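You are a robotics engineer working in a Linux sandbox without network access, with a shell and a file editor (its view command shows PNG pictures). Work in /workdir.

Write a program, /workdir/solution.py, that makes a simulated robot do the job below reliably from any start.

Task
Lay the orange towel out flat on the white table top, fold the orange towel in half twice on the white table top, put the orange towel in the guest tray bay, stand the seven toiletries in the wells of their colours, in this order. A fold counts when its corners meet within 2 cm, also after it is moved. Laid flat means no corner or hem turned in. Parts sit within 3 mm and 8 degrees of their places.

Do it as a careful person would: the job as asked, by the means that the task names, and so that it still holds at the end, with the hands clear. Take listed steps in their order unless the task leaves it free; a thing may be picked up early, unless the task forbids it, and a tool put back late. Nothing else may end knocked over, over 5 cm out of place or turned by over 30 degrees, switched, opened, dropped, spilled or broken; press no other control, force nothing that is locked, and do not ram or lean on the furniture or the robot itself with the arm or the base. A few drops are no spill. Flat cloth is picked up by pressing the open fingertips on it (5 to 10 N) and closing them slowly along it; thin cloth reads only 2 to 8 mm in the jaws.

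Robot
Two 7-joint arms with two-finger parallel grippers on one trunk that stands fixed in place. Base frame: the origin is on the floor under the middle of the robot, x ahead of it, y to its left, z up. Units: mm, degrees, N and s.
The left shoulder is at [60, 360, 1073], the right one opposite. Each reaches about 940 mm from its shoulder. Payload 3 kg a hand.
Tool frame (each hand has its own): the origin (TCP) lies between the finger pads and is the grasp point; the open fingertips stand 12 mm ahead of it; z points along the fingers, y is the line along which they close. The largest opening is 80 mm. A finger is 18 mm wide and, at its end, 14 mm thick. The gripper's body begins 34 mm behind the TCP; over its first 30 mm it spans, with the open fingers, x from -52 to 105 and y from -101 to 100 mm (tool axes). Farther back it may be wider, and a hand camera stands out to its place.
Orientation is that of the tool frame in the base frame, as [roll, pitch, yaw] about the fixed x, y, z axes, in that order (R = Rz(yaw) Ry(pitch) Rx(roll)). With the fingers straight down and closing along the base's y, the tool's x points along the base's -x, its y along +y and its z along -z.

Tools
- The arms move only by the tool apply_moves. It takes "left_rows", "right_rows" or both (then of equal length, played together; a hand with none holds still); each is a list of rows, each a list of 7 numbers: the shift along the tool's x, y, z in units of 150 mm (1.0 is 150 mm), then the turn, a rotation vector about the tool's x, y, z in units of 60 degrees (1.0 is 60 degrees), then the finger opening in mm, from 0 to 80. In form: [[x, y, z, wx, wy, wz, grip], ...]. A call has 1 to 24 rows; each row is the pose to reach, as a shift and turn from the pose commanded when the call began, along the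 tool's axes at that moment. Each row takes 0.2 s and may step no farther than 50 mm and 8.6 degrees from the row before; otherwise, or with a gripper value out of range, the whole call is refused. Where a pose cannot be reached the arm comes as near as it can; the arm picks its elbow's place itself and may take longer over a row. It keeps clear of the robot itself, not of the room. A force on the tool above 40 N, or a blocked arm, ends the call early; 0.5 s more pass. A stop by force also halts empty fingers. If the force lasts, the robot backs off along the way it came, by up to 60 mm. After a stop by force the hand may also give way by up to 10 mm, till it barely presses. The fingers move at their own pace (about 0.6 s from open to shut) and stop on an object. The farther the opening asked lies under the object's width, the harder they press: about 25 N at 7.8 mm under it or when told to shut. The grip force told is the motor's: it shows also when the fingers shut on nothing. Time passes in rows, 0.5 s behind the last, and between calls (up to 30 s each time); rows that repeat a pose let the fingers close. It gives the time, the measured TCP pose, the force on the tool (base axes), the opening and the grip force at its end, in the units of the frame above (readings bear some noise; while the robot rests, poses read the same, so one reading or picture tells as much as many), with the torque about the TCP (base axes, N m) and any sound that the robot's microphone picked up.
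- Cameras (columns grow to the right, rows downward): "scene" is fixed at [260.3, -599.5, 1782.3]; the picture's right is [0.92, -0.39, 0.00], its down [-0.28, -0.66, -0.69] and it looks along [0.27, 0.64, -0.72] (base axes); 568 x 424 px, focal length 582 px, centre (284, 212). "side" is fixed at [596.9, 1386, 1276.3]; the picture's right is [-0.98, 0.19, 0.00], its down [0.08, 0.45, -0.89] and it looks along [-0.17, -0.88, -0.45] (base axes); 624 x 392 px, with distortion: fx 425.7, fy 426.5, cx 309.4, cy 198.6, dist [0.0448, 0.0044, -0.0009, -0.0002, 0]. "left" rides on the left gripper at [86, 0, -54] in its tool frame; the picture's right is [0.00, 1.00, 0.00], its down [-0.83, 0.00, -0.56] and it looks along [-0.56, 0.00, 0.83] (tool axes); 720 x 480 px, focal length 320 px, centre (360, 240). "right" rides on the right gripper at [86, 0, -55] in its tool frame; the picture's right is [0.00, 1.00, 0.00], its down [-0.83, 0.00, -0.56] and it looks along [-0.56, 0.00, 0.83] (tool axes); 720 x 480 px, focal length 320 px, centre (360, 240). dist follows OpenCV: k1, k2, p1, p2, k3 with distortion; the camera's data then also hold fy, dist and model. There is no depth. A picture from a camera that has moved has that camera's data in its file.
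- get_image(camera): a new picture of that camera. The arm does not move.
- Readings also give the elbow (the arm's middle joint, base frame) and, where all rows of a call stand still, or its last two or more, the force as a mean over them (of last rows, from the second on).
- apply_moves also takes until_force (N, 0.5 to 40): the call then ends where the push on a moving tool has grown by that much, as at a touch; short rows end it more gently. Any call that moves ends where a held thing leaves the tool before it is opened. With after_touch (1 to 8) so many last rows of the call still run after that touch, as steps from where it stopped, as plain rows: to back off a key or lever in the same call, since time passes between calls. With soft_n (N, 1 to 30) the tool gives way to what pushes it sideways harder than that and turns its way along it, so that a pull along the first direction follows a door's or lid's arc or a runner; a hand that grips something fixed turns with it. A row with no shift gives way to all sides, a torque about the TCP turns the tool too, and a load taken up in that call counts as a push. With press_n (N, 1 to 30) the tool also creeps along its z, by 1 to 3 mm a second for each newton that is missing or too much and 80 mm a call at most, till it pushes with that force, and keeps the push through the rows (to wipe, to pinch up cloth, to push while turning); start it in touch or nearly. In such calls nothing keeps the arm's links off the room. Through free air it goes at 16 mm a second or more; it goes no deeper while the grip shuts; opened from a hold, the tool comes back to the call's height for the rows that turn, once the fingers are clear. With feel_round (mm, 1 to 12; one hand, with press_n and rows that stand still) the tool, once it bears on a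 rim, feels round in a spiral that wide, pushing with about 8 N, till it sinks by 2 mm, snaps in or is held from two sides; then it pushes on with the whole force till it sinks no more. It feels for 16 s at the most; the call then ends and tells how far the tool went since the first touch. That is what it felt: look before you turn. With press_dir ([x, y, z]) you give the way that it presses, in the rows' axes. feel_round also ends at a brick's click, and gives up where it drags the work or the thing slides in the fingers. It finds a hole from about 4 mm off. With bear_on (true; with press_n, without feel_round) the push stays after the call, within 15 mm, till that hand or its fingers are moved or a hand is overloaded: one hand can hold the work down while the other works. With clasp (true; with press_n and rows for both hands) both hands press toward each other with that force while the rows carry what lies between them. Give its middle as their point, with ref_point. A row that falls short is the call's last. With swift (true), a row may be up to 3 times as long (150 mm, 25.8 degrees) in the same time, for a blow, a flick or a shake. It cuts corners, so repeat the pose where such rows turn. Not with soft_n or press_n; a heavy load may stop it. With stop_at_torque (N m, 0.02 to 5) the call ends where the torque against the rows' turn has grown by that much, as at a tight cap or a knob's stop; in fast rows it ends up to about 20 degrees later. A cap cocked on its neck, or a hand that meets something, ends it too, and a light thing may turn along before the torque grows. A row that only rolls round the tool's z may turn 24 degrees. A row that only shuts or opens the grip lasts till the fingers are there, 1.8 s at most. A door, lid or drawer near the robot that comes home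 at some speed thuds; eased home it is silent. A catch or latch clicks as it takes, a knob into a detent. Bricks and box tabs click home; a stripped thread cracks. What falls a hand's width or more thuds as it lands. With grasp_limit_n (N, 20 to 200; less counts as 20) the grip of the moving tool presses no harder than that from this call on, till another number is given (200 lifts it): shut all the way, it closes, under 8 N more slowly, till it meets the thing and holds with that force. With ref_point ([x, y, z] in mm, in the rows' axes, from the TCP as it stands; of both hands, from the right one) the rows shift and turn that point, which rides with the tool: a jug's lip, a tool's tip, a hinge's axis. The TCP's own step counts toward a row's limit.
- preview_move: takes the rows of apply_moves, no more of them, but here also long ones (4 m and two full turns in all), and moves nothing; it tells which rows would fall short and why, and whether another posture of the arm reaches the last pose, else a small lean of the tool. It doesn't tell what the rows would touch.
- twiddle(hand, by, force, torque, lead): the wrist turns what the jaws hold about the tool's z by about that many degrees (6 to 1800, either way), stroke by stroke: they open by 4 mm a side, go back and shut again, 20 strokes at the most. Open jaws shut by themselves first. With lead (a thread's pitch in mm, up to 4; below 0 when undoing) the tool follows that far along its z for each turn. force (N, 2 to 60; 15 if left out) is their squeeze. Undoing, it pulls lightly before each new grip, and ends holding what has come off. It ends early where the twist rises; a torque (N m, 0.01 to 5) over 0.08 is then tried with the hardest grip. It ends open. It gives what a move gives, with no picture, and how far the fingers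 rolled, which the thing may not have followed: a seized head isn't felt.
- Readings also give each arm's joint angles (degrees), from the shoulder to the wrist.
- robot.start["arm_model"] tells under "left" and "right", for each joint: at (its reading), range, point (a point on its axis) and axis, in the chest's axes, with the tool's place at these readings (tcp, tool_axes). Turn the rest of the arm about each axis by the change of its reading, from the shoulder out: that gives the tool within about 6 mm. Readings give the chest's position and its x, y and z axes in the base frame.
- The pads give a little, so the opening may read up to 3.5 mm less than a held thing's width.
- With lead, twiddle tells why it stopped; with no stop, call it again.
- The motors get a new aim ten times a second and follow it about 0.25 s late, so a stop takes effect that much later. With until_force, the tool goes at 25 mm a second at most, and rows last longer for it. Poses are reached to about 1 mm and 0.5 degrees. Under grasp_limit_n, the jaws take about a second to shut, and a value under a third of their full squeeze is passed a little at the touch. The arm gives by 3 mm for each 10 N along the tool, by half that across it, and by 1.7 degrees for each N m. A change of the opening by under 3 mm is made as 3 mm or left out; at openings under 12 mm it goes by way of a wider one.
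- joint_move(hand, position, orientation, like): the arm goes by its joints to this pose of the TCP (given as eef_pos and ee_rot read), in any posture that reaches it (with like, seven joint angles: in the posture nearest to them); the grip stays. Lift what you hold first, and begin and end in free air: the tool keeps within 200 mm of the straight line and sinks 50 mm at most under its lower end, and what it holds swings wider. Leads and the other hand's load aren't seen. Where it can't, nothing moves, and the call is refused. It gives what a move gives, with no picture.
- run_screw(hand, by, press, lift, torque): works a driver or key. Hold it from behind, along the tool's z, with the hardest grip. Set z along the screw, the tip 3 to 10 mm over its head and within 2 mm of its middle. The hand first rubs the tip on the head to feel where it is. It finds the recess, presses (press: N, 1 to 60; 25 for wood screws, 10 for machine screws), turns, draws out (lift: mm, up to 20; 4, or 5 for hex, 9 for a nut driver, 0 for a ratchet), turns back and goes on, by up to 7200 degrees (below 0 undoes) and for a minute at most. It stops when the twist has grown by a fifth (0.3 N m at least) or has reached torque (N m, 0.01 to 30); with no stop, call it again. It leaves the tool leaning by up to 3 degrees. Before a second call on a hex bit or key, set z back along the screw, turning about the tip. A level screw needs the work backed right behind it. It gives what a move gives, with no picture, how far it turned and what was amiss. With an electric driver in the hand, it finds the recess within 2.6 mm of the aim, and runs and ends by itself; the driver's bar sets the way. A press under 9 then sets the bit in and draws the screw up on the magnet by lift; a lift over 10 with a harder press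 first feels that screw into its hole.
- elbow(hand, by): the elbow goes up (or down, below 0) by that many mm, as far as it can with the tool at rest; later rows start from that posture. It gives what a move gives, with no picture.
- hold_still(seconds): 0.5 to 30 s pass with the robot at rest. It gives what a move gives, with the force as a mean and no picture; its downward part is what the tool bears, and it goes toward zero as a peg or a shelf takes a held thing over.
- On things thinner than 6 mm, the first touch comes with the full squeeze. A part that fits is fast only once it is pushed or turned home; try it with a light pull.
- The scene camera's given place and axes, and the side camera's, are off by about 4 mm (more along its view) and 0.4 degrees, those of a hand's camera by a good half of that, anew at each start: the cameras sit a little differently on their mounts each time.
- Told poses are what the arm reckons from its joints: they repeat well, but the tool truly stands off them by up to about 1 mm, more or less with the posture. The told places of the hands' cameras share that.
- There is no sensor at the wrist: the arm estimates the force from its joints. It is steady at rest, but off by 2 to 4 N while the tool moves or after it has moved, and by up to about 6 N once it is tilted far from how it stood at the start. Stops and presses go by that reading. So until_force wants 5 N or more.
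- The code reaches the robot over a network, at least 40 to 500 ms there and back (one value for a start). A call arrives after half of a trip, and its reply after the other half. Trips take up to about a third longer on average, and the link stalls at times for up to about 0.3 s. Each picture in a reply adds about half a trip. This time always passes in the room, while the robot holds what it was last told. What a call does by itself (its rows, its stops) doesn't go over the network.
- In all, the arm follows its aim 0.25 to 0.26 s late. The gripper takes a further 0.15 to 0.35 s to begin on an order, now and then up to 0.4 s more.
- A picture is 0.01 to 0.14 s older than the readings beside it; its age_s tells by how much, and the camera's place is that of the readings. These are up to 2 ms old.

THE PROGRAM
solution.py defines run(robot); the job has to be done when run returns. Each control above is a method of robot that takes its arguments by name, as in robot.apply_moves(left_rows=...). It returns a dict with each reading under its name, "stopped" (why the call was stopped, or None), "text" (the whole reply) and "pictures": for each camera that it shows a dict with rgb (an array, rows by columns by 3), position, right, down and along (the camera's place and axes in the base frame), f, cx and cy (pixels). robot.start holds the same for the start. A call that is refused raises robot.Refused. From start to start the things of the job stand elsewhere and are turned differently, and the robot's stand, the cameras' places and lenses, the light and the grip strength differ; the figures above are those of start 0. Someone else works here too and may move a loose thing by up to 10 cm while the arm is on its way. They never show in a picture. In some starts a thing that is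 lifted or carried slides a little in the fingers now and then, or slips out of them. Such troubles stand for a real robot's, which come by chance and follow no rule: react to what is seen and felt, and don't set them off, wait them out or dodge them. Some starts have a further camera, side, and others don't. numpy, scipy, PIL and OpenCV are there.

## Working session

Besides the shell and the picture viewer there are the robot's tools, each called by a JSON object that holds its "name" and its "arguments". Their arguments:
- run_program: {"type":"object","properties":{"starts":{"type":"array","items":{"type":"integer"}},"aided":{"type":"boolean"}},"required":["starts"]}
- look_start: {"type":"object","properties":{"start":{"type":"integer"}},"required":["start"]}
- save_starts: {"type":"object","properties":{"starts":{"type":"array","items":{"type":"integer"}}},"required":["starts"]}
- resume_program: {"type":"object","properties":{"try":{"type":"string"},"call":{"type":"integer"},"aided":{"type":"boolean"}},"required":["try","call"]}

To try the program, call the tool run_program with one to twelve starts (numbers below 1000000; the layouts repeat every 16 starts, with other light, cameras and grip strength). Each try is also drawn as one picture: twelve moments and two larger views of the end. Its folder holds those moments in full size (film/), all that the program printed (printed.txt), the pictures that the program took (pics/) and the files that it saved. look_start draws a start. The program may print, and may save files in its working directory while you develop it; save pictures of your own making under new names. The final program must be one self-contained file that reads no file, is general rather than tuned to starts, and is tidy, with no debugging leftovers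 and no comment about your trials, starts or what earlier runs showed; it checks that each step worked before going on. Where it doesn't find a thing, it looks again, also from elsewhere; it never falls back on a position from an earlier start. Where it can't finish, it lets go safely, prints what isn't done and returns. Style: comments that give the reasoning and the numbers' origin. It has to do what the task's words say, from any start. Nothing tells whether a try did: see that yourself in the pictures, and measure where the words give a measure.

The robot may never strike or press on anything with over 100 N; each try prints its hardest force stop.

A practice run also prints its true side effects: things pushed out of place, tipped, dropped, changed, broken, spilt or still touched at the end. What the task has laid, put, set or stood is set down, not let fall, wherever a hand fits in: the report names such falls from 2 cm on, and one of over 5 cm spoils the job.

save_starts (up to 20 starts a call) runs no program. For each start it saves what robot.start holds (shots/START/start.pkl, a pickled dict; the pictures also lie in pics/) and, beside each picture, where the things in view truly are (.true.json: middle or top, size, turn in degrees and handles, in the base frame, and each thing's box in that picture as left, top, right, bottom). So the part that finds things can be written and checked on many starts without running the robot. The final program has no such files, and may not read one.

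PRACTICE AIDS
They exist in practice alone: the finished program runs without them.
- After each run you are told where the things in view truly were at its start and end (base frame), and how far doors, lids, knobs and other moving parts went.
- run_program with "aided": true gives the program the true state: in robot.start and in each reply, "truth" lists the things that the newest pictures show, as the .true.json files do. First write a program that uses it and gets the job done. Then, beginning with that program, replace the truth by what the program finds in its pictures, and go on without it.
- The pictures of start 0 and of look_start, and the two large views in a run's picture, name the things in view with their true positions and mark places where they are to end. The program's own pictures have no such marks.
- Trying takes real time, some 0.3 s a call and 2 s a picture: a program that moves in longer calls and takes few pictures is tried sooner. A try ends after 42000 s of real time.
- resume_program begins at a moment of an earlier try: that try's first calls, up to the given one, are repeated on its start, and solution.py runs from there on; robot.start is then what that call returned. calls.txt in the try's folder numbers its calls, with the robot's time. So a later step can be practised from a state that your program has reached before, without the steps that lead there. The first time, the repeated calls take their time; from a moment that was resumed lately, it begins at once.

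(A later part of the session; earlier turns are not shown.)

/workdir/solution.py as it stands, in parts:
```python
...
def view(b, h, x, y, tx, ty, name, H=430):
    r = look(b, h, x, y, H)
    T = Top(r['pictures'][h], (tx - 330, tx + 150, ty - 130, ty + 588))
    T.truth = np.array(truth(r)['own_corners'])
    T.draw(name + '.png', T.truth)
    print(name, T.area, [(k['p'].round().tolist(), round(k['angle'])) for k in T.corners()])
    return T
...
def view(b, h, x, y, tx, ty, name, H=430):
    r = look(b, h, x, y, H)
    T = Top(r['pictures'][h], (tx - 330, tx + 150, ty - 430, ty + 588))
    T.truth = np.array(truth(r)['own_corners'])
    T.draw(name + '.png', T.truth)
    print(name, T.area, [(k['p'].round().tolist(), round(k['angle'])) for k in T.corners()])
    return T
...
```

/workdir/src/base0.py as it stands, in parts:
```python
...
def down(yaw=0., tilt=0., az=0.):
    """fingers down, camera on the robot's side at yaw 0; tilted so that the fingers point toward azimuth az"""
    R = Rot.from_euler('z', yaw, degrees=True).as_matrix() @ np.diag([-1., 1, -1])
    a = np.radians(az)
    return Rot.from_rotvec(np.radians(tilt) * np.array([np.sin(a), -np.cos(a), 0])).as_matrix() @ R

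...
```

```bash
mkdir -p /workdir/p && cd /workdir && cat > p/a_arms.py <<'E'
"""Lay out and fold the orange towel, put it in the tray's bay, stand the toiletries in their wells.

Lengths are in mm and angles in degrees, in the robot's base frame. Everything is found with the two
hand cameras, and is looked at again just before it is touched, since loose things may be moved.
"""
import itertools

import cv2
import numpy as np
from scipy import ndimage, optimize
from scipy.spatial.transform import Rotation

HANDS = ('left', 'right')
SIDE = {'left': 1, 'right': -1}
SHOULDER = {'left': np.array([60., 360, 1073]), 'right': np.array([60., -360, 1073])}
CAMERA = np.array([86., 0, -54])    # a hand camera's place in the tool frame
CAMERA_TILT = 34.                   # angle between its view and the fingers
TABLE = 740.                        # height of the table top
TRAVEL = TABLE + 150                # fingertips at this height clear everything that stands on the table


class Trouble(Exception):
    """A step went wrong; the caller looks again and retries, or gives up."""


# ---------------------------------------------------------------- geometry

def norm(v):
    return float(np.linalg.norm(v))


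def unit(v):
    return np.array(v, float) / max(norm(v), 1e-9)


def bearing(v):
    return np.degrees(np.arctan2(v[1], v[0]))


def heading(angle):
    return np.array([np.cos(np.radians(angle)), np.sin(np.radians(angle))])


def normal(v):
    """v turned left by a right angle."""
    return np.array([-v[1], v[0]])


def wrap(angle, middle=0.):
    return (angle - middle + 180) % 360 - 180 + middle


# A pose is [x, y, z, yaw, lean_x, lean_y, grip]. At yaw 0 the fingers close along the base's y and the
# camera is on the robot's side. The lean tells where the fingers point, in degrees from straight down.
# Yaw is kept unwrapped, so that interpolating it never winds the wrist through its end stop.

def axes(pose):
    lean = Rotation.from_rotvec([pose[5], -pose[4], 0], degrees=True)
    return (lean * Rotation.from_euler('z', pose[3], degrees=True)).as_matrix() @ np.diag([-1., 1, -1])


def middle_yaw(hand, xy):
    """The yaw at which the last joint (range -209 to 119) is in the middle of its travel."""
    return bearing(np.asarray(xy[:2]) - SHOULDER[hand][:2]) - 45 * SIDE[hand]


def easy_yaw(hand, xy, yaw, limit=140):
    """This yaw, or the one opposite (the jaws are symmetric) if the wrist would be near its stop."""
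    middle = middle_yaw(hand, xy)
    return wrap(yaw if abs(wrap(yaw - middle)) < limit else yaw + 180, middle)


def stretch(hand, pose):
    """Distance from shoulder to wrist, which lies 207 behind the TCP and 88 off the tool's axis."""
    z = axes(pose)[:, 2]
    w = pose[:3] - SHOULDER[hand] - 207 * z
    return norm(w - 88 * unit(w - (w @ z) * z))


def in_reach(hand, pose):
    """Upper arm and forearm span 720 when straight and about 200 when the elbow is shut."""
    return 235 < stretch(hand, pose) < 700


def least_lean(hand, point):
    """The smallest lean toward or away from the shoulder with which the hand reaches a point."""
    out = unit(point[:2] - SHOULDER[hand][:2])
    for angle in sorted(range(-40, 61, 2), key=abs):
        if in_reach(hand, np.array([*point[:3], 0, *(angle * out), 0])):
            break
    return angle * out


# ---------------------------------------------------------------- arms

class Arms:
    """Moves the hands through absolute poses and keeps track of what was commanded."""

    def __init__(self, robot):
        self.robot = robot
        self.reply = robot.hold_still(seconds=.5)
        self.pose = {hand: self.measured(hand) for hand in HANDS}
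        for hand in HANDS:
            self.pose[hand][6] = 0 if self.reply[hand + '_gripper_force'] > 10 else min(80, round(self.gap(hand)))
        self.lost = False       # set when the robot tells that a held thing has left the fingers

    def gap(self, hand):
        return self.reply[hand + '_finger_gap']

    def measured(self, hand):
        turn = Rotation.from_euler('xyz', self.reply[hand + '_ee_rot'], degrees=True).as_matrix()
        point, z = np.array(self.reply[hand + '_eef_pos']), turn[:, 2]
        lean = unit(z[:2]) * np.degrees(np.arctan2(norm(z[:2]), -z[2]))
        x = Rotation.from_rotvec([-lean[1], lean[0], 0], degrees=True).apply(turn[:, 0])
        return np.array([*point, wrap(bearing(-x), middle_yaw(hand, point)), *lean, 0.])

    def sync(self, hand):
        self.pose[hand][:6] = self.measured(hand)[:6]

    @staticmethod
    def changed(hand, pose, xy=None, z=None, yaw=None, lean=None, grip=None):
        """A copy of the pose with some parts replaced; a moved hand leans as little as it can."""
        pose = pose.copy()
        for where, value in ((slice(0, 2), xy), (2, z), (3, yaw), (slice(4, 6), lean), (6, grip)):
            if value is not None:
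                pose[where] = value
        if lean is None and (xy is not None or z is not None):
            pose[4:6] = least_lean(hand, pose)
        return pose

    def plan(self, ways, step):
        """Cuts the hands' ways into rows of at most `step` mm and 7.8 degrees (the limit is 8.6)."""
        rows, last = [], {hand: self.pose[hand] for hand in ways}
        for marks in zip(*ways.values()):
            goal = {hand: self.changed(hand, last[hand], **mark) if isinstance(mark, dict) else np.array(mark, float)
                    for hand, mark in zip(ways, marks)}
            moves = [goal[hand] - last[hand] for hand in ways]
            count = int(np.ceil(max(max(1, norm(d[:3]) / step, norm(d[3:6]) / 7.8) for d in moves)))
            rows += [{hand: last[hand] + d * (i + 1) / count for hand, d in zip(ways, moves)} for i in range(count)]
            last = goal
        return rows

    def relative(self, hand, pose):
        back = axes(self.pose[hand]).T
        turn = Rotation.from_matrix(back @ axes(pose)).as_rotvec(degrees=True)
        return [float(v) for v in (*(back @ (pose - self.pose[hand])[:3] / 150), *(turn / 60), np.clip(pose[6], 0, 80))]

    def move(self, ways, step=45., stop_if_lost=False, **options):
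        """Takes each hand along its way, a list of poses or of changes to the pose before.

        Returns why the robot stopped early, or None. A stop that was not asked for raises Trouble.
        """
        rows = self.plan(ways, step)
        while rows:
            batch, rows = rows[:24], rows[24:]
            self.reply = self.robot.apply_moves(
                **{hand + '_rows': [self.relative(hand, row[hand]) for row in batch] for hand in ways}, **options)
            stopped = self.reply['stopped']
            for hand in ways:
                self.pose[hand] = batch[-1][hand].copy()
                if stopped or 'press_n' in options:
                    self.sync(hand)
            if not stopped:
                continue
            if 'left the' not in stopped:
                if options.keys() & {'until_force', 'feel_round'}:
                    return stopped
                raise Trouble(f'the arm was stopped: {stopped}')
            self.lost = True
            if stop_if_lost:
                return stopped
            # Cloth settling in the jaws is also told as a loss, so finish the way and judge afterwards.
            done = np.argmin([sum(norm((row[h] - self.pose[h])[:6]) + .1 * abs(row[h][6] - self.gap(h)) for h in ways)
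                              for row in batch])
            rest = batch[min(done + 1, len(batch) - 1):] + rows
            for hand in ways:
                self.pose[hand][6] = batch[done][hand][6]
            rows = self.plan({hand: [row[hand] for row in rest] for hand in ways}, step)
        return None

    def go(self, hand, *way, **options):
        return self.move({hand: list(way)}, **options)

    def park(self, *hands):
        """Up, and then out to the hand's own side, where it hinders neither the other arm nor its view."""
        self.move({hand: [dict(z=max(self.pose[hand][2], TRAVEL)),
                          dict(xy=(380, 560 * SIDE[hand]), z=TABLE + 280, yaw=0, grip=80)] for hand in hands})

    @staticmethod
    def viewpoint(xy, height, pitch=0., yaw=0.):
        """The pose that puts the camera over xy, looking `pitch` away from straight down toward `yaw`."""
        pose = np.array([0, 0, 0, yaw, *((pitch - CAMERA_TILT) * heading(yaw)), 80])
        pose[:3] = np.array([*xy, TABLE + height]) - axes(pose) @ CAMERA
        return pose

    def picture(self, hand):
        return Picture(self.robot.get_image(camera=hand)['pictures'][hand])

    def look(self, hand, xy, height, pitch=0., yaw=0.):
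        pose = self.viewpoint(xy, height, pitch, yaw)
        rise = [dict(z=TRAVEL)] if self.pose[hand][2] < TRAVEL - 1 else []
        self.go(hand, *rise, pose, pose)    # the repeated row lets the arm settle
        return self.picture(hand)

E
cat > p/t_survey.py <<'E'
import pickle
def Picture(p): return p
def run(robot):
    T = {t['name']: t for t in robot.start['truth']}
    a = Arms(robot); tx, ty, _ = T['white table top']['top']
    def st(h): print(h, a.pose[h].round(1), (a.measured(h) - a.pose[h])[:6].round(1), np.round(a.reply[h + '_joint angles']), a.reply[h+'_elbow'])
    a.move({h: [a.viewpoint((430, 280 * SIDE[h]), 480, 14)] * 2 for h in HANDS})
    for h in HANDS: a.picture(h); st(h)
    h = 'right' if ty < 200 else 'left'
    a.park('left' if h == 'right' else 'right')
    x = min(tx - 80, 560)
    for y in (ty - 420, ty - 200, ty + 20):
        a.look(h, (x, y), 330, 30); st(h)
    a.look(h, (tx - 140, ty - 330), 300); st(h)
    a.look(h, (tx - 125, ty - 395), 170); st(h)
    r = robot.get_image(camera='scene')
    a.park(h)
    a.look('left', (tx - 110, ty + 170), 330); st('left')
    pickle.dump(T, open('truth.pkl', 'wb'))
E
cat p/a_arms.py p/t_survey.py > solution.py; grep -rh "left the" runs/*/printed.txt | head -3
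```

```text
[13] apply_moves real 7.4s {} t 43.9 stop stopped in row 4 (right hand): the held thing left the tool; the commanded pose is now the measured one []
[6] apply_moves 6s {} t 66.6 stopped in row 3 (right hand): the held thing left the tool; the commanded pose is now the measured one
[19] apply_moves 3s {} t 121.1 stopped in row 1 (right hand): the held thing left the tool; the commanded pose is now the measured one
```

{"name": "run_program", "arguments": {"starts": [16,17,18,19,20,21,22,23,24,25,26,27], "aided": true}}

```text
start 16: the program ran to its end; ended at 26 s after 19 calls; force stops 0; side effects: none; picture: runs/024_start16/film.png
truly, at the start (base frame, mm): orange towel middle [484.0, 465.0, 763.0], its own corners [[431.0, 429.0, 743.0], [515.0, 356.0, 743.0], [553.0, 605.0, 744.0], [407.0, 439.0, 764.0]], 25% lying open; white table top top [565.0, 340.0, 740.0], turned -90.0 degrees; guest tray bay top [440.0, 82.0, 746.0], turned -90.0 degrees; green shampoo miniature middle [745.0, 290.0, 782.0], turned -40.0 degrees; yellow conditioner miniature middle [667.0, 104.0, 782.0], turned -113.0 degrees; blue shower gel miniature middle [776.0, 357.0, 777.0], turned -121.0 degrees; pink body lotion miniature middle [739.0, -56.0, 777.0], turned 66.0 degrees; purple bath foam miniature middle [757.0, 182.0, 785.0], turned 69.0 degrees; white hand wash miniature middle [750.0, 7.0, 779.0], turned 64.0 degrees; red face cream pot middle [652.0, -20.0, 765.0], turned -83.0 degrees
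truly, at the end (base frame, mm): orange towel middle [484.0, 465.0, 763.0], its own corners [[431.0, 429.0, 743.0], [515.0, 356.0, 743.0], [553.0, 605.0, 744.0], [407.0, 439.0, 764.0]], 25% lying open; white table top top [565.0, 340.0, 740.0], turned -90.0 degrees; guest tray bay top [440.0, 82.0, 746.0], turned -90.0 degrees; green shampoo miniature middle [745.0, 290.0, 782.0], turned -40.0 degrees; yellow conditioner miniature middle [667.0, 104.0, 782.0], turned -113.0 degrees; blue shower gel miniature middle [776.0, 357.0, 777.0], turned -121.0 degrees; pink body lotion miniature middle [739.0, -56.0, 777.0], turned 66.0 degrees; purple bath foam miniature middle [757.0, 182.0, 785.0], turned 69.0 degrees; white hand wash miniature middle [750.0, 7.0, 779.0], turned 64.0 degrees; red face cream pot middle [652.0, -20.0, 765.0], turned -83.0 degrees; hand towel middle [832.0, 294.0, 965.0], its own corners [[837.0, 154.0, 828.0], [844.0, 434.0, 835.0], [824.0, 426.0, 853.0], [824.0, 156.0, 859.0]], 8% lying open
left [ 492.3  280.  1139.8    0.   -20.     0.    80. ] [ 0.1 -0.1 -0.1  0.   0.  -0.1] [ -4.  -9.  12. 116.   4.  93.   7.] [93.0, 345.1, 1398.0]
right [ 492.3 -280.  1139.8    0.   -20.     0.    80. ] [-0.6  0.2 -0.4  0.1  0.1 -0.1] [ -2.  -9.  10. 116.   4.  93.   7.] [93.0, -347.0, 1398.1]
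left [ 567.   -80.  1010.1    0.    -4.     0.    80. ] [-0.5 -0.4  0.2 -0.   0.1  0.1] [ 20.  28.  24.  90. -10.  67.  46.] [251.1, 252.1, 1315.2]
left [ 567.   140.  1010.1    0.    -4.     0.    80. ] [-0.9  0.4  0.1  0.1  0.1 -0. ] [  4.   7.  20. 119.  -1.  58.  24.] [171.1, 325.1, 1377.9]
left [ 567.   360.  1010.1    0.    -4.     0.    80. ] [-0.4  0.3 -0.3 -0.   0.1  0.1] [ -8.  -1.   8. 128.   0.  56.   0.] [138.1, 358.9, 1390.0]
left [466.1  10.  947.1   0.  -34.    0.   80. ] [-0.1 -0.3  0.2 -0.1  0.1  0.2] [ 11.  25.  26. 105.   9.  80.  34.] [250.0, 286.0, 1327.9]
left [481.1 -55.  817.1   0.  -34.    0.   80. ] [-0.4  0.2  0.2 -0.1  0.   0.2] [19. 45. 24. 94.  5. 71. 37.] [312.8, 238.9, 1240.9]
left [496.1 510.  977.1   0.  -34.    0.   80. ] [-0.1 -0.3 -0.  -0.1 -0.1  0.2] [ -4.  12. -12. 116.  -7.  85. -14.] [202.2, 386.9, 1365.9]

start 17: the program ran to its end; ended at 30 s after 19 calls; force stops 0; side effects: none; picture: runs/024_start17/film.png
truly, at the start (base frame, mm): orange towel middle [577.0, 56.0, 762.0], its own corners [[526.0, 19.0, 743.0], [616.0, -50.0, 744.0], [628.0, 205.0, 744.0], [507.0, 12.0, 760.0]], 25% lying open; white table top top [665.0, -60.0, 740.0], turned -90.0 degrees; guest tray bay top [540.0, -318.0, 746.0], turned -90.0 degrees; green shampoo miniature middle [824.0, -285.0, 782.0], turned -127.0 degrees; yellow conditioner miniature middle [835.0, -74.0, 782.0], turned 84.0 degrees; blue shower gel miniature middle [728.0, -164.0, 777.0], turned 76.0 degrees; pink body lotion miniature middle [848.0, -455.0, 777.0], turned 170.0 degrees; purple bath foam miniature middle [841.0, -349.0, 785.0], turned -29.0 degrees; white hand wash miniature middle [888.0, -296.0, 779.0], turned -32.0 degrees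; red face cream pot middle [749.0, -223.0, 765.0], turned 104.0 degrees; bamboo guest tray middle [540.0, -350.0, 753.0], turned -90.0 degrees
truly, at the end (base frame, mm): orange towel middle [577.0, 56.0, 762.0], its own corners [[526.0, 19.0, 743.0], [616.0, -50.0, 744.0], [628.0, 205.0, 744.0], [507.0, 12.0, 760.0]], 25% lying open; white table top top [665.0, -60.0, 740.0], turned -90.0 degrees; guest tray bay top [540.0, -318.0, 746.0], turned -90.0 degrees; green shampoo miniature middle [824.0, -285.0, 782.0], turned -127.0 degrees; yellow conditioner miniature middle [835.0, -74.0, 782.0], turned 84.0 degrees; blue shower gel miniature middle [728.0, -164.0, 777.0], turned 76.0 degrees; pink body lotion miniature middle [848.0, -455.0, 777.0], turned 170.0 degrees; purple bath foam miniature middle [841.0, -349.0, 785.0], turned -29.0 degrees; white hand wash miniature middle [888.0, -296.0, 779.0], turned -32.0 degrees; red face cream pot middle [749.0, -223.0, 765.0], turned 104.0 degrees; bamboo guest tray middle [540.0, -350.0, 753.0], turned -90.0 degrees; hand towel middle [932.0, -105.0, 965.0], its own corners [[937.0, -246.0, 828.0], [944.0, 35.0, 835.0], [924.0, 27.0, 853.0], [924.0, -244.0, 859.0]], 8% lying open
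left [ 492.3  280.  1139.8    0.   -20.     0.    80. ] [ 0.2 -0.4  0.1 -0.1 -0.  -0.2] [ 11.  -8.  -2. 115.   3.  93.   9.] [95.0, 356.0, 1397.9]
right [ 492.3 -280.  1139.8    0.   -20.     0.    80. ] [-0.   0.4  0.2 -0.2  0.2  0.1] [  3.  -9.   5. 116.   4.  92.   8.] [93.0, -350.0, 1398.1]
right [ 642.  -480.  1010.1    0.    -4.     0.    80. ] [-0.4 -0.2 -0.2 -0.  -0.1  0.1] [ -7.  13.  -4. 110.   0.  61. -12.] [211.0, -386.0, 1361.2]
right [ 642.  -260.  1010.1    0.    -4.     0.    80. ] [-0.3  0.2 -0.2 -0.   0.   0.1] [  6.  13.   4. 110.  -0.  61.  10.] [208.9, -339.0, 1363.0]
right [ 642.   -40.  1010.1    0.    -4.     0.    80. ] [ 0.3 -0.1 -0.2 -0.   0.   0.1] [20. 26. 10. 92. -3. 66. 30.] [253.1, -275.9, 1323.1]
right [ 566.1 -390.   947.1    0.   -34.     0.    80. ] [-0.3 -0.1 -0.2  0.   0.1  0.2] [ -3.  22.  -0. 106.  -1.  86.  -2.] [254.0, -369.0, 1336.1]
right [ 581.1 -455.   817.1    0.   -34.     0.    80. ] [-0.3 -0.3 -0.1  0.  -0.   0.2] [ -6.  37.  -3. 102.  -3.  74.  -7.] [315.0, -392.0, 1274.0]
left [596.1 110.  977.1   0.  -34.    0.   80. ] [-0.1 -0.2 -0.1  0.  -0.   0.3] [20. 33.  1. 83. 11. 96. 19.] [287.0, 273.8, 1291.1]

start 18: the program ran to its end; ended at 26 s after 19 calls; force stops 0; side effects: none; picture: runs/024_start18/film.png
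truly, at the start (base frame, mm): orange towel middle [484.0, 142.0, 763.0], its own corners [[437.0, 98.0, 743.0], [525.0, 34.0, 745.0], [534.0, 290.0, 744.0], [413.0, 103.0, 769.0]], 25% lying open; white table top top [565.0, 40.0, 740.0], turned -90.0 degrees; guest tray bay top [440.0, -218.0, 746.0], turned -90.0 degrees; green shampoo miniature middle [712.0, 6.0, 782.0], turned -133.0 degrees; yellow conditioner miniature middle [801.0, -187.0, 782.0], turned 49.0 degrees; blue shower gel miniature middle [690.0, -220.0, 777.0], turned 156.0 degrees; pink body lotion miniature middle [605.0, -490.0, 777.0], turned 99.0 degrees; purple bath foam miniature middle [830.0, -397.0, 785.0], turned -3.0 degrees; white hand wash miniature middle [547.0, -37.0, 779.0], turned -98.0 degrees; red face cream pot middle [719.0, -88.0, 765.0], turned -111.0 degrees; hand towel middle [832.0, -6.0, 965.0], its own corners [[837.0, -146.0, 828.0], [844.0, 134.0, 835.0], [824.0, 126.0, 853.0], [824.0, -144.0, 859.0]], 8% lying open; bamboo guest tray middle [440.0, -250.0, 753.0], turned -90.0 degrees
truly, at the end (base frame, mm): orange towel middle [484.0, 142.0, 763.0], its own corners [[437.0, 98.0, 743.0], [525.0, 34.0, 745.0], [534.0, 290.0, 744.0], [413.0, 103.0, 769.0]], 25% lying open; white table top top [565.0, 40.0, 740.0], turned -90.0 degrees; guest tray bay top [440.0, -218.0, 746.0], turned -90.0 degrees; green shampoo miniature middle [712.0, 6.0, 782.0], turned -133.0 degrees; yellow conditioner miniature middle [801.0, -187.0, 782.0], turned 49.0 degrees; blue shower gel miniature middle [690.0, -220.0, 777.0], turned 156.0 degrees; pink body lotion miniature middle [605.0, -490.0, 777.0], turned 99.0 degrees; purple bath foam miniature middle [830.0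, -397.0, 785.0], turned -3.0 degrees; white hand wash miniature middle [547.0, -37.0, 779.0], turned -98.0 degrees; red face cream pot middle [719.0, -88.0, 765.0], turned -111.0 degrees; bamboo guest tray middle [440.0, -250.0, 753.0], turned -90.0 degrees; hand towel middle [832.0, -6.0, 965.0], its own corners [[837.0, -146.0, 828.0], [844.0, 134.0, 835.0], [824.0, 126.0, 853.0], [824.0, -144.0, 859.0]], 8% lying open
left [ 492.3  280.  1139.8    0.   -20.     0.    80. ] [-0.5 -0.4 -0.1  0.1  0.2  0.2] [  7.  -9.   2. 116.   3.  93.   9.] [94.1, 352.8, 1398.1]
right [ 492.3 -280.  1139.8    0.   -20.     0.    80. ] [ 0.3  0.3  0.7  0.1  0.1 -0.1] [  6.  -8.   3. 115.   3.  93.   8.] [95.1, -351.9, 1397.8]
right [ 567.  -380.  1010.1    0.    -4.     0.    80. ] [-0.3 -0.6 -0.2  0.1  0.  -0. ] [  0.  -1.  -3. 128.  -0.  57.  -2.] [138.2, -363.0, 1389.8]
right [ 567.  -160.  1010.1    0.    -4.     0.    80. ] [-0.3 -0.1  0.4  0.1  0.1 -0. ] [ 12.   5.   9. 121.   1.  58.  21.] [164.9, -324.0, 1380.2]
right [ 567.    60.  1010.1    0.    -4.     0.    80. ] [-0.3  0.1 -0.4  0.1  0.1 -0. ] [26. 25. 15. 94. -4. 65. 42.] [234.0, -250.9, 1327.0]
right [ 466.1 -290.   947.1    0.   -34.     0.    80. ] [-0.6 -0.3 -0.   0.1 -0.1  0. ] [  3.   7.   5. 127.   4.  80.   6.] [179.9, -346.9, 1376.1]
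right [ 481.1 -355.   817.1    0.   -34.     0.    80. ] [-1.1 -0.1 -0.3  0.1 -0.2  0. ] [ -0.  23.   1. 127.   0.  64.   0.] [260.8, -359.9, 1330.0]
left [496.1 210.  977.1   0.  -34.    0.   80. ] [-0.1  0.3  0.2  0.1  0.2 -0.1] [ 12.  11.   4. 116.   8.  85.  13.] [198.9, 325.9, 1366.9]

start 19: the program ran to its end; ended at 24 s after 19 calls; force stops 0; side effects: none; picture: runs/024_start19/film.png
truly, at the start (base frame, mm): orange towel middle [516.0, 137.0, 760.0], its own corners [[472.0, 92.0, 743.0], [566.0, 33.0, 743.0], [570.0, 287.0, 744.0], [370.0, 145.0, 743.0]], 28% lying open; white table top top [665.0, -60.0, 740.0], turned -90.0 degrees; guest tray bay top [540.0, -318.0, 746.0], turned -90.0 degrees; green shampoo miniature middle [726.0, -159.0, 782.0], turned -86.0 degrees; yellow conditioner miniature middle [851.0, -420.0, 782.0], turned 165.0 degrees; blue shower gel miniature middle [803.0, -509.0, 777.0], turned 176.0 degrees; pink body lotion miniature middle [779.0, -267.0, 777.0], turned 24.0 degrees; purple bath foam miniature middle [597.0, -134.0, 785.0], turned -25.0 degrees; white hand wash miniature middle [806.0, 4.0, 779.0], turned 126.0 degrees; red face cream pot middle [760.0, -108.0, 765.0], turned -13.0 degrees; bamboo guest tray middle [540.0, -350.0, 753.0], turned -90.0 degrees; hand towel middle [932.0, -106.0, 965.0], its own corners [[937.0, -246.0, 828.0], [944.0, 34.0, 835.0], [924.0, 26.0, 853.0], [924.0, -244.0, 859.0]], 8% lying open
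truly, at the end (base frame, mm): orange towel middle [516.0, 137.0, 760.0], its own corners [[472.0, 92.0, 743.0], [566.0, 33.0, 743.0], [570.0, 287.0, 744.0], [370.0, 145.0, 743.0]], 28% lying open; white table top top [665.0, -60.0, 740.0], turned -90.0 degrees; guest tray bay top [540.0, -318.0, 746.0], turned -90.0 degrees; green shampoo miniature middle [726.0, -159.0, 782.0], turned -86.0 degrees; yellow conditioner miniature middle [851.0, -420.0, 782.0], turned 165.0 degrees; blue shower gel miniature middle [803.0, -509.0, 777.0], turned 176.0 degrees; pink body lotion miniature middle [779.0, -267.0, 777.0], turned 24.0 degrees; purple bath foam miniature middle [597.0, -134.0, 785.0], turned -25.0 degrees; white hand wash miniature middle [806.0, 4.0, 779.0], turned 126.0 degrees; red face cream pot middle [760.0, -108.0, 765.0], turned -13.0 degrees; bamboo guest tray middle [540.0, -350.0, 753.0], turned -90.0 degrees; hand towel middle [932.0, -106.0, 965.0], its own corners [[937.0, -246.0, 828.0], [944.0, 34.0, 835.0], [924.0, 26.0, 853.0], [924.0, -244.0, 859.0]], 8% lying open
left [ 492.3  280.  1139.8    0.   -20.     0.    80. ] [ 0.1 -0.4 -0.4  0.1  0.  -0. ] [ 12.  -8.  -3. 116.   3.  93.   9.] [94.8, 355.9, 1398.1]
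right [ 492.3 -280.  1139.8    0.   -20.     0.    80. ] [ 0.5  0.1  0.4 -0.1  0.1  0.2] [  3.  -8.   6. 115.   4.  93.   8.] [94.0, -349.8, 1397.9]
right [ 642.  -480.  1010.1    0.    -4.     0.    80. ] [-0.  -1.1 -0.1  0.2 -0.2 -0.1] [ -8.  14.  -4. 109.   0.  61. -12.] [211.9, -386.0, 1360.8]
right [ 642.  -260.  1010.1    0.    -4.     0.    80. ] [ 0.4  0.1 -0.1  0.1 -0.1 -0.1] [  6.  13.   4. 110.  -0.  61.  10.] [209.1, -338.9, 1363.2]
right [ 642.   -40.  1010.1    0.    -4.     0.    80. ] [ 0.2  0.3  0.4  0.1 -0.1 -0.1] [19. 26. 11. 92. -3. 67. 30.] [252.9, -276.1, 1322.0]
right [ 566.1 -390.   947.1    0.   -34.     0.    80. ] [-0.4  0.   0.1 -0.1  0.   0.2] [ -3.  22.   0. 106.  -1.  87.  -2.] [254.0, -370.2, 1334.8]
right [ 581.1 -455.   817.1    0.   -34.     0.    80. ] [-0.3 -0.3 -0.4 -0.1 -0.1  0.2] [ -7.  37.  -2. 102.  -4.  74.  -7.] [315.0, -393.0, 1273.9]
left [596.1 110.  977.1   0.  -34.    0.   80. ] [-0.4 -0.4 -0.2 -0.1  0.1  0.3] [20. 33.  1. 83. 11. 96. 19.] [286.9, 275.1, 1291.8]

start 20: the program ran to its end; ended at 28 s after 19 calls; force stops 0; side effects: none; picture: runs/024_start20/film.png
truly, at the start (base frame, mm): orange towel middle [546.0, 115.0, 761.0], its own corners [[492.0, 69.0, 743.0], [594.0, 17.0, 743.0], [602.0, 267.0, 744.0], [427.0, 85.0, 743.0]], 27% lying open; white table top top [615.0, -10.0, 740.0], turned -90.0 degrees; guest tray bay top [490.0, -268.0, 746.0], turned -90.0 degrees; green shampoo miniature middle [695.0, -14.0, 782.0], turned -179.0 degrees; yellow conditioner miniature middle [671.0, -111.0, 782.0], turned 55.0 degrees; blue shower gel miniature middle [787.0, -311.0, 777.0], turned 160.0 degrees; pink body lotion miniature middle [589.0, -523.0, 777.0], turned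 6.0 degrees; purple bath foam miniature middle [720.0, 45.0, 785.0], turned 2.0 degrees; white hand wash miniature middle [787.0, 58.0, 779.0], turned -153.0 degrees; red face cream pot middle [774.0, -204.0, 765.0], turned -80.0 degrees; bamboo guest tray middle [490.0, -300.0, 753.0], turned -90.0 degrees; hand towel middle [882.0, -56.0, 965.0], its own corners [[887.0, -196.0, 828.0], [894.0, 84.0, 835.0], [874.0, 76.0, 853.0], [874.0, -194.0, 859.0]], 8% lying open
truly, at the end (base frame, mm): orange towel middle [546.0, 115.0, 761.0], its own corners [[492.0, 69.0, 743.0], [594.0, 17.0, 743.0], [602.0, 267.0, 744.0], [427.0, 85.0, 743.0]], 27% lying open; white table top top [615.0, -10.0, 740.0], turned -90.0 degrees; guest tray bay top [490.0, -268.0, 746.0], turned -90.0 degrees; green shampoo miniature middle [695.0, -14.0, 782.0], turned -179.0 degrees; yellow conditioner miniature middle [671.0, -111.0, 782.0], turned 55.0 degrees; blue shower gel miniature middle [787.0, -311.0, 777.0], turned 160.0 degrees; pink body lotion miniature middle [589.0, -523.0, 777.0], turned 6.0 degrees; purple bath foam miniature middle [720.0, 45.0, 785.0], turned 2.0 degrees; white hand wash miniature middle [787.0, 58.0, 779.0], turned -153.0 degrees; red face cream pot middle [774.0, -204.0, 765.0], turned -80.0 degrees; bamboo guest tray middle [490.0, -300.0, 753.0], turned -90.0 degrees; hand towel middle [882.0, -56.0, 965.0], its own corners [[887.0, -196.0, 828.0], [894.0, 84.0, 835.0], [874.0, 76.0, 853.0], [874.0, -194.0, 859.0]], 8% lying open
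left [ 492.3  280.  1139.8    0.   -20.     0.    80. ] [-0.3  0.1  0.4 -0.  -0.1  0.1] [  7.  -8.   2. 115.   3.  93.   8.] [94.9, 353.0, 1398.1]
right [ 492.3 -280.  1139.8    0.   -20.     0.    80. ] [-0.  -0.3  0.3 -0.   0.2  0.1] [  7.  -9.   2. 116.   3.  92.   8.] [94.0, -353.0, 1398.2]
right [ 617.  -430.  1010.1    0.    -4.     0.    80. ] [-0.2 -0.6 -0.4  0.1 -0.   0.2] [ -1.   8.  -6. 117.   1.  59.  -8.] [184.8, -370.9, 1373.9]
right [ 617.  -210.  1010.1    0.    -4.     0.    80. ] [-0.4 -0.3 -0.6 -0.1 -0.  -0.1] [ 11.  10.   4. 114.   0.  60.  15.] [195.0, -327.9, 1369.2]
right [ 617.    10.  1010.1    0.    -4.     0.    80. ] [-0.2  0.2 -0.4 -0.1  0.   0. ] [25. 26. 10. 91. -2. 67. 35.] [248.1, -258.1, 1320.0]
right [ 516.1 -340.   947.1    0.   -34.     0.    80. ] [-0.7 -0.7 -0.5 -0.   0.   0.1] [  2.  14.  -0. 118.   1.  82.   1.] [215.9, -355.1, 1359.8]
right [ 531.1 -405.   817.1    0.   -34.     0.    80. ] [-1.3 -0.2 -0.   0.1 -0.   0. ] [ -2.  30.  -3. 116.  -1.  69.  -4.] [287.9, -370.9, 1307.2]
left [546.1 160.  977.1   0.  -34.    0.   80. ] [-0.4 -0.1 -0.5  0.   0.1  0.2] [ 14.  22.   5. 102.   9.  89.  17.] [245.0, 306.2, 1335.9]

start 21: the program ran to its end; ended at 31 s after 19 calls; force stops 0; side effects: none; picture: runs/024_start21/film.png
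truly, at the start (base frame, mm): orange towel middle [497.0, 103.0, 764.0], its own corners [[428.0, 78.0, 743.0], [514.0, -4.0, 743.0], [567.0, 233.0, 743.0], [391.0, 96.0, 743.0]], 24% lying open; white table top top [565.0, 40.0, 740.0], turned -90.0 degrees; guest tray bay top [440.0, -218.0, 746.0], turned -90.0 degrees; green shampoo miniature middle [753.0, -338.0, 782.0], turned -30.0 degrees; yellow conditioner miniature middle [803.0, -104.0, 782.0], turned -153.0 degrees; blue shower gel miniature middle [732.0, 40.0, 777.0], turned 66.0 degrees; pink body lotion miniature middle [702.0, -223.0, 777.0], turned -153.0 degrees; purple bath foam miniature middle [773.0, -182.0, 785.0], turned -51.0 degrees; white hand wash miniature middle [596.0, -59.0, 779.0], turned -47.0 degrees; red face cream pot middle [818.0, -257.0, 765.0], turned 159.0 degrees; hand towel middle [832.0, -6.0, 965.0], its own corners [[837.0, -146.0, 828.0], [844.0, 135.0, 835.0], [824.0, 127.0, 853.0], [824.0, -144.0, 859.0]], 8% lying open; bamboo guest tray middle [440.0, -250.0, 753.0], turned -90.0 degrees
truly, at the end (base frame, mm): orange towel middle [497.0, 103.0, 764.0], its own corners [[428.0, 78.0, 743.0], [514.0, -4.0, 743.0], [567.0, 233.0, 743.0], [391.0, 96.0, 743.0]], 24% lying open; white table top top [565.0, 40.0, 740.0], turned -90.0 degrees; guest tray bay top [440.0, -218.0, 746.0], turned -90.0 degrees; green shampoo miniature middle [753.0, -338.0, 782.0], turned -30.0 degrees; yellow conditioner miniature middle [803.0, -104.0, 782.0], turned -153.0 degrees; blue shower gel miniature middle [732.0, 40.0, 777.0], turned 66.0 degrees; pink body lotion miniature middle [702.0, -223.0, 777.0], turned -153.0 degrees; purple bath foam miniature middle [773.0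, -182.0, 785.0], turned -51.0 degrees; white hand wash miniature middle [596.0, -59.0, 779.0], turned -47.0 degrees; red face cream pot middle [818.0, -257.0, 765.0], turned 159.0 degrees; bamboo guest tray middle [440.0, -250.0, 753.0], turned -90.0 degrees; hand towel middle [832.0, -6.0, 965.0], its own corners [[837.0, -146.0, 828.0], [844.0, 135.0, 835.0], [824.0, 127.0, 853.0], [824.0, -144.0, 859.0]], 8% lying open
left [ 492.3  280.  1139.8    0.   -20.     0.    80. ] [ 0.5 -0.1  0.1 -0.1 -0.1 -0.1] [  8.  -8.   1. 115.   3.  93.   8.] [96.1, 354.0, 1398.0]
right [ 492.3 -280.  1139.8    0.   -20.     0.    80. ] [ 0.1  0.1  0.3  0.1  0.  -0.1] [  6.  -8.   3. 115.   3.  93.   8.] [94.0, -352.0, 1398.1]
right [ 567.  -380.  1010.1    0.    -4.     0.    80. ] [-0.2  0.   0.3 -0.1 -0.3  0. ] [  1.  -1.  -3. 128.  -0.  57.  -2.] [138.9, -363.0, 1390.0]
right [ 567.  -160.  1010.1    0.    -4.     0.    80. ] [-0.7  0.5  0.3  0.  -0.2 -0.1] [ 12.   5.   9. 120.   1.  58.  21.] [164.9, -324.2, 1380.1]
right [ 567.    60.  1010.1    0.    -4.     0.    80. ] [-0.3 -0.1 -0.  -0.1 -0.2 -0.1] [26. 25. 15. 94. -4. 66. 42.] [234.1, -251.1, 1327.0]
right [ 466.1 -290.   947.1    0.   -34.     0.    80. ] [-0.5 -0.5  0.5  0.1 -0.   0. ] [  3.   7.   4. 127.   4.  80.   6.] [179.1, -347.0, 1377.1]
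right [ 481.1 -355.   817.1    0.   -34.     0.    80. ] [-0.2 -0.2 -0.2  0.1 -0.   0. ] [ -0.  23.   1. 127.   0.  64.   0.] [260.9, -360.1, 1330.1]
left [496.1 210.  977.1   0.  -34.    0.   80. ] [-0.4  0.2 -0.  -0.1  0.2 -0. ] [ 13.  11.   3. 116.   8.  85.  12.] [198.0, 325.1, 1366.9]

start 22: the program ran to its end; ended at 30 s after 19 calls; force stops 0; side effects: none; picture: runs/024_start22/film.png
truly, at the start (base frame, mm): orange towel middle [567.0, 155.0, 758.0], its own corners [[503.0, 119.0, 743.0], [579.0, 35.0, 743.0], [664.0, 288.0, 744.0], [428.0, 244.0, 744.0]], 32% lying open; white table top top [665.0, -60.0, 740.0], turned -90.0 degrees; guest tray bay top [540.0, -318.0, 746.0], turned -90.0 degrees; green shampoo miniature middle [929.0, -421.0, 782.0], turned -33.0 degrees; yellow conditioner miniature middle [826.0, -351.0, 782.0], turned 142.0 degrees; blue shower gel miniature middle [820.0, -219.0, 777.0], turned -80.0 degrees; pink body lotion miniature middle [745.0, -366.0, 777.0], turned 168.0 degrees; purple bath foam miniature middle [738.0, -484.0, 785.0], turned -38.0 degrees; white hand wash miniature middle [706.0, -134.0, 779.0], turned -15.0 degrees; red face cream pot middle [831.0, -423.0, 765.0], turned 140.0 degrees
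truly, at the end (base frame, mm): orange towel middle [567.0, 155.0, 758.0], its own corners [[503.0, 119.0, 743.0], [579.0, 35.0, 743.0], [664.0, 288.0, 744.0], [428.0, 244.0, 744.0]], 32% lying open; white table top top [665.0, -60.0, 740.0], turned -90.0 degrees; guest tray bay top [540.0, -318.0, 746.0], turned -90.0 degrees; green shampoo miniature middle [929.0, -421.0, 782.0], turned -33.0 degrees; yellow conditioner miniature middle [826.0, -351.0, 782.0], turned 142.0 degrees; blue shower gel miniature middle [820.0, -219.0, 777.0], turned -80.0 degrees; pink body lotion miniature middle [745.0, -366.0, 777.0], turned 168.0 degrees; purple bath foam miniature middle [738.0, -484.0, 785.0], turned -38.0 degrees; white hand wash miniature middle [706.0, -134.0, 779.0], turned -15.0 degrees; red face cream pot middle [831.0, -423.0, 765.0], turned 140.0 degrees; bamboo guest tray middle [540.0, -350.0, 753.0], turned -90.0 degrees; hand towel middle [932.0, -105.0, 965.0], its own corners [[937.0, -246.0, 828.0], [944.0, 35.0, 835.0], [924.0, 27.0, 853.0], [924.0, -244.0, 859.0]], 8% lying open
left [ 492.3  280.  1139.8    0.   -20.     0.    80. ] [ 0.1 -0.3  0.2 -0.1 -0.1  0.2] [ 22.  -8. -12. 115.   2.  93.  10.] [97.1, 363.9, 1397.0]
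right [ 492.3 -280.  1139.8    0.   -20.     0.    80. ] [ 0.1  0.7 -0.8  0.  -0.2 -0.2] [-36. -11.  42. 115.   9.  94.   3.] [90.9, -314.0, 1395.0]
right [ 642.  -480.  1010.1    0.    -4.     0.    80. ] [-0.4 -0.1 -0.9  0.2 -0.2  0.1] [-44.  16.  35. 109. -11.  62.  -4.] [202.9, -432.9, 1357.0]
right [ 642.  -260.  1010.1    0.    -4.     0.    80. ] [ 0.1  0.2 -0.1 -0.  -0.1 -0. ] [-30.  17.  43. 110. -12.  62.  18.] [218.0, -387.1, 1357.1]
right [ 642.   -40.  1010.1    0.    -4.     0.    80. ] [-0.3  0.  -0.2  0.  -0.1 -0.1] [ -6.  32.  43.  91. -21.  69.  41.] [285.0, -328.1, 1308.0]
right [ 566.1 -390.   947.1    0.   -34.     0.    80. ] [-0.  -0.5 -0.3 -0.1  0.1 -0. ] [-36.  27.  37. 105. -14.  88.   8.] [251.9, -437.1, 1325.8]
right [ 581.1 -455.   817.1    0.   -34.     0.    80. ] [-0.3 -0.4 -0.6 -0.1 -0.  -0. ] [-34.  42.  29. 101. -22.  78.   6.] [301.1, -474.0, 1260.9]
left [596.1 110.  977.1   0.  -34.    0.   80. ] [-0.5 -0.3  0.1  0.  -0.   0.2] [ 29.  34. -11.  83.  16.  97.  16.] [280.0, 255.1, 1290.0]

start 23: the program ran to its end; ended at 24 s after 19 calls; force stops 0; side effects: none; picture: runs/024_start23/film.png
truly, at the start (base frame, mm): orange towel middle [614.0, 132.0, 762.0], its own corners [[567.0, 91.0, 743.0], [654.0, 28.0, 746.0], [674.0, 274.0, 744.0], [499.0, 113.0, 747.0]], 25% lying open; white table top top [665.0, 40.0, 740.0], turned -90.0 degrees; guest tray bay top [540.0, -218.0, 746.0], turned -90.0 degrees; green shampoo miniature middle [776.0, -479.0, 782.0], turned 21.0 degrees; yellow conditioner miniature middle [830.0, -80.0, 782.0], turned -157.0 degrees; blue shower gel miniature middle [708.0, -464.0, 777.0], turned -96.0 degrees; pink body lotion miniature middle [887.0, -230.0, 777.0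], turned -93.0 degrees; purple bath foam miniature middle [627.0, -34.0, 785.0], turned -129.0 degrees; white hand wash miniature middle [833.0, -169.0, 779.0], turned 66.0 degrees; red face cream pot middle [844.0, -293.0, 765.0], turned 17.0 degrees; hand towel middle [932.0, -5.0, 965.0], its own corners [[937.0, -146.0, 828.0], [944.0, 135.0, 835.0], [924.0, 127.0, 853.0], [924.0, -144.0, 859.0]], 8% lying open
truly, at the end (base frame, mm): orange towel middle [614.0, 132.0, 762.0], its own corners [[567.0, 91.0, 743.0], [654.0, 28.0, 746.0], [674.0, 274.0, 744.0], [499.0, 113.0, 747.0]], 25% lying open; white table top top [665.0, 40.0, 740.0], turned -90.0 degrees; guest tray bay top [540.0, -218.0, 746.0], turned -90.0 degrees; green shampoo miniature middle [776.0, -479.0, 782.0], turned 21.0 degrees; yellow conditioner miniature middle [830.0, -80.0, 782.0], turned -157.0 degrees; blue shower gel miniature middle [708.0, -464.0, 777.0], turned -96.0 degrees; pink body lotion miniature middle [887.0, -230.0, 777.0], turned -93.0 degrees; purple bath foam miniature middle [627.0, -34.0, 785.0], turned -129.0 degrees; white hand wash miniature middle [833.0, -169.0, 779.0], turned 66.0 degrees; red face cream pot middle [844.0, -293.0, 765.0], turned 17.0 degrees; hand towel middle [932.0, -5.0, 965.0], its own corners [[937.0, -146.0, 828.0], [944.0, 135.0, 835.0], [924.0, 127.0, 853.0], [924.0, -144.0, 859.0]], 8% lying open; bamboo guest tray middle [540.0, -250.0, 753.0], turned -90.0 degrees
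left [ 492.3  280.  1139.8    0.   -20.     0.    80. ] [ 0.1  0.7 -0.   0.   0.   0. ] [  8.  -8.   1. 116.   3.  93.   8.] [94.8, 353.0, 1398.1]
right [ 492.3 -280.  1139.8    0.   -20.     0.    80. ] [-0.   0.1 -0.1 -0.2  0.   0.1] [-29. -10.  36. 115.   8.  93.   4.] [91.2, -321.9, 1396.1]
right [ 642.  -380.  1010.1    0.    -4.     0.    80. ] [ 0.8 -0.2 -0.5  0.1 -0.2 -0. ] [-34.  14.  34. 112.  -9.  61.   4.] [204.0, -402.1, 1362.9]
right [ 642.  -160.  1010.1    0.    -4.     0.    80. ] [ 0.5 -0.1 -0.2 -0.   0.   0.1] [-16.  21.  38. 104. -12.  64.  27.] [241.0, -357.0, 1345.1]
right [ 642.    60.  1010.1    0.    -4.     0.    80. ] [ 1.  -0.2 -0.1 -0.   0.   0.1] [ 10.  42.  36.  74. -21.  75.  46.] [307.2, -265.1, 1265.1]
right [ 566.1 -290.   947.1    0.   -34.     0.    80. ] [-0.5  0.  -0.1 -0.2  0.3  0.1] [-26.  27.  36. 105.  -8.  87.  15.] [262.1, -403.0, 1325.9]
right [ 581.1 -355.   817.1    0.   -34.     0.    80. ] [ 0.2 -0.7  0.2 -0.1  0.   0.2] [-26.  41.  29. 103. -17.  76.  13.] [312.1, -438.1, 1265.1]
left [596.1 210.  977.1   0.  -34.    0.   80. ] [-0.2  0.1 -0.3  0.   0.2 -0.1] [12. 28.  1. 92.  7. 94. 12.] [275.0, 312.9, 1315.1]

start 24: the program ran to its end; ended at 27 s after 19 calls; force stops 0; side effects: none; picture: runs/024_start24/film.png
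truly, at the start (base frame, mm): orange towel middle [489.0, 142.0, 761.0], its own corners [[402.0, 111.0, 743.0], [507.0, 34.0, 743.0], [617.0, 247.0, 743.0], [377.0, 255.0, 744.0]], 28% lying open; white table top top [615.0, -60.0, 740.0], turned -90.0 degrees; guest tray bay top [490.0, -318.0, 746.0], turned -90.0 degrees; green shampoo miniature middle [695.0, -290.0, 782.0], turned 138.0 degrees; yellow conditioner miniature middle [801.0, -334.0, 782.0], turned -166.0 degrees; blue shower gel miniature middle [737.0, -470.0, 777.0], turned 0.0 degrees; pink body lotion miniature middle [712.0, -64.0, 777.0], turned 33.0 degrees; purple bath foam miniature middle [696.0, -402.0, 785.0], turned 43.0 degrees; white hand wash miniature middle [754.0, 17.0, 779.0], turned -45.0 degrees; red face cream pot middle [862.0, -495.0, 765.0], turned 133.0 degrees; hand towel middle [882.0, -106.0, 965.0], its own corners [[887.0, -246.0, 828.0], [894.0, 35.0, 835.0], [874.0, 27.0, 853.0], [874.0, -244.0, 859.0]], 8% lying open
truly, at the end (base frame, mm): orange towel middle [489.0, 142.0, 761.0], its own corners [[402.0, 111.0, 743.0], [507.0, 34.0, 743.0], [617.0, 247.0, 743.0], [377.0, 255.0, 744.0]], 28% lying open; white table top top [615.0, -60.0, 740.0], turned -90.0 degrees; guest tray bay top [490.0, -318.0, 746.0], turned -90.0 degrees; green shampoo miniature middle [695.0, -290.0, 782.0], turned 138.0 degrees; yellow conditioner miniature middle [801.0, -334.0, 782.0], turned -166.0 degrees; blue shower gel miniature middle [737.0, -470.0, 777.0], turned 0.0 degrees; pink body lotion miniature middle [712.0, -64.0, 777.0], turned 33.0 degrees; purple bath foam miniature middle [696.0, -402.0, 785.0], turned 43.0 degrees; white hand wash miniature middle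 [754.0, 17.0, 779.0], turned -45.0 degrees; red face cream pot middle [862.0, -495.0, 765.0], turned 133.0 degrees; bamboo guest tray middle [490.0, -350.0, 753.0], turned -90.0 degrees; hand towel middle [882.0, -106.0, 965.0], its own corners [[887.0, -246.0, 828.0], [894.0, 35.0, 835.0], [874.0, 27.0, 853.0], [874.0, -244.0, 859.0]], 8% lying open
left [ 492.3  280.  1139.8    0.   -20.     0.    80. ] [-0.   0.3  0.3 -0.1 -0.1 -0.1] [ 10.  -8.  -1. 115.   3.  93.   8.] [95.0, 355.0, 1397.9]
right [ 492.3 -280.  1139.8    0.   -20.     0.    80. ] [ 0.7 -0.1 -0.  -0.2  0.1 -0. ] [-34. -11.  40. 115.   8.  93.   3.] [90.1, -316.8, 1394.9]
right [ 617.  -480.  1010.1    0.    -4.     0.    80. ] [-0.3  0.1 -0.2 -0.1 -0.1  0. ] [-40.  11.  30. 115.  -7.  60.  -7.] [185.1, -411.9, 1370.2]
right [ 617.  -260.  1010.1    0.    -4.     0.    80. ] [ 0.1  0.2 -0.6  0.   0.  -0.1] [-29.  12.  41. 116.  -8.  60.  16.] [195.0, -373.1, 1370.0]
right [ 617.   -40.  1010.1    0.    -4.     0.    80. ] [ 0.1  0.5 -0.4  0.   0.  -0.1] [ -7.  28.  43.  97. -18.  66.  41.] [266.1, -328.9, 1325.1]
right [ 516.1 -390.   947.1    0.   -34.     0.    80. ] [-0.6 -0.6 -0.5 -0.1  0.1 -0.1] [-36.  17.  35. 117.  -9.  83.   5.] [214.1, -414.1, 1356.1]
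right [ 531.1 -455.   817.1    0.   -34.     0.    80. ] [-0.1 -0.3 -0.7 -0.  -0.2 -0. ] [-36.  35.  28. 113. -21.  72.   5.] [276.0, -470.1, 1292.0]
left [546.1 110.  977.1   0.  -34.    0.   80. ] [ 0.3 -0.1 -0.4 -0.1 -0.1 -0.1] [18. 25.  5. 97. 11. 90. 20.] [255.1, 289.1, 1325.0]

start 25: the program ran to its end; ended at 26 s after 19 calls; force stops 0; side effects: none; picture: runs/024_start25/film.png
truly, at the start (base frame, mm): orange towel middle [511.0, 182.0, 760.0], its own corners [[444.0, 150.0, 743.0], [528.0, 68.0, 743.0], [594.0, 318.0, 744.0], [397.0, 205.0, 769.0]], 28% lying open; white table top top [615.0, -10.0, 740.0], turned -90.0 degrees; guest tray bay top [490.0, -268.0, 746.0], turned -90.0 degrees; green shampoo miniature middle [718.0, -147.0, 782.0], turned 12.0 degrees; yellow conditioner miniature middle [623.0, -101.0, 782.0], turned 28.0 degrees; blue shower gel miniature middle [706.0, -87.0, 777.0], turned 73.0 degrees; pink body lotion miniature middle [783.0, -282.0, 777.0], turned -8.0 degrees; purple bath foam miniature middle [753.0, -488.0, 785.0], turned 145.0 degrees; white hand wash miniature middle [695.0, -252.0, 779.0], turned -70.0 degrees; red face cream pot middle [791.0, -223.0, 765.0], turned 129.0 degrees; bamboo guest tray middle [490.0, -300.0, 753.0], turned -90.0 degrees; hand towel middle [882.0, -56.0, 965.0], its own corners [[887.0, -196.0, 828.0], [894.0, 84.0, 835.0], [874.0, 76.0, 853.0], [874.0, -194.0, 859.0]], 8% lying open
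truly, at the end (base frame, mm): orange towel middle [511.0, 182.0, 760.0], its own corners [[444.0, 150.0, 743.0], [528.0, 68.0, 743.0], [594.0, 318.0, 744.0], [397.0, 205.0, 769.0]], 28% lying open; white table top top [615.0, -10.0, 740.0], turned -90.0 degrees; guest tray bay top [490.0, -268.0, 746.0], turned -90.0 degrees; green shampoo miniature middle [718.0, -147.0, 782.0], turned 12.0 degrees; yellow conditioner miniature middle [623.0, -101.0, 782.0], turned 28.0 degrees; blue shower gel miniature middle [706.0, -87.0, 777.0], turned 73.0 degrees; pink body lotion miniature middle [783.0, -282.0, 777.0], turned -8.0 degrees; purple bath foam miniature middle [753.0, -488.0, 785.0], turned 145.0 degrees; white hand wash miniature middle [695.0, -252.0, 779.0], turned -70.0 degrees; red face cream pot middle [791.0, -223.0, 765.0], turned 129.0 degrees; bamboo guest tray middle [490.0, -300.0, 753.0], turned -90.0 degrees; hand towel middle [882.0, -56.0, 965.0], its own corners [[887.0, -196.0, 828.0], [894.0, 84.0, 835.0], [874.0, 76.0, 853.0], [874.0, -194.0, 859.0]], 8% lying open
left [ 492.3  280.  1139.8    0.   -20.     0.    80. ] [-0.4 -0.4  0.4 -0.1 -0.  -0.2] [  6.  -8.   3. 115.   4.  93.   8.] [94.0, 352.0, 1397.9]
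right [ 492.3 -280.  1139.8    0.   -20.     0.    80. ] [-0.2  0.1  0.4  0.1 -0.1 -0. ] [  7.  -8.   2. 115.   3.  93.   8.] [95.0, -353.1, 1398.0]
right [ 617.  -430.  1010.1    0.    -4.     0.    80. ] [ 0.3  0.5 -0.5  0.1 -0.3 -0.2] [ -1.   8.  -6. 117.   0.  59.  -7.] [186.0, -370.9, 1374.1]
right [ 617.  -210.  1010.1    0.    -4.     0.    80. ] [-0.3  0.1  0.2 -0.1  0.   0.1] [ 11.  10.   4. 114.   0.  60.  15.] [193.9, -328.2, 1369.0]
right [ 617.    10.  1010.1    0.    -4.     0.    80. ] [-0.3  0.5  0.3 -0.   0.   0.1] [24. 26. 10. 91. -2. 67. 35.] [247.1, -258.0, 1320.1]
right [ 516.1 -340.   947.1    0.   -34.     0.    80. ] [-0.1 -0.2 -0.6 -0.2 -0.1  0. ] [  2.  14.  -0. 117.   1.  83.   2.] [217.0, -354.1, 1358.9]
right [ 531.1 -405.   817.1    0.   -34.     0.    80. ] [-0.7 -0.1 -0.1 -0.2 -0.1  0. ] [ -2.  30.  -3. 116.  -1.  69.  -4.] [289.2, -370.9, 1306.0]
left [546.1 160.  977.1   0.  -34.    0.   80. ] [-0.1 -0.1  0.1  0.   0.2 -0. ] [ 13.  22.   6. 102.   8.  89.  17.] [246.0, 307.9, 1337.0]

start 26: the program ran to its end; ended at 25 s after 19 calls; force stops 0; side effects: none; picture: runs/024_start26/film.png
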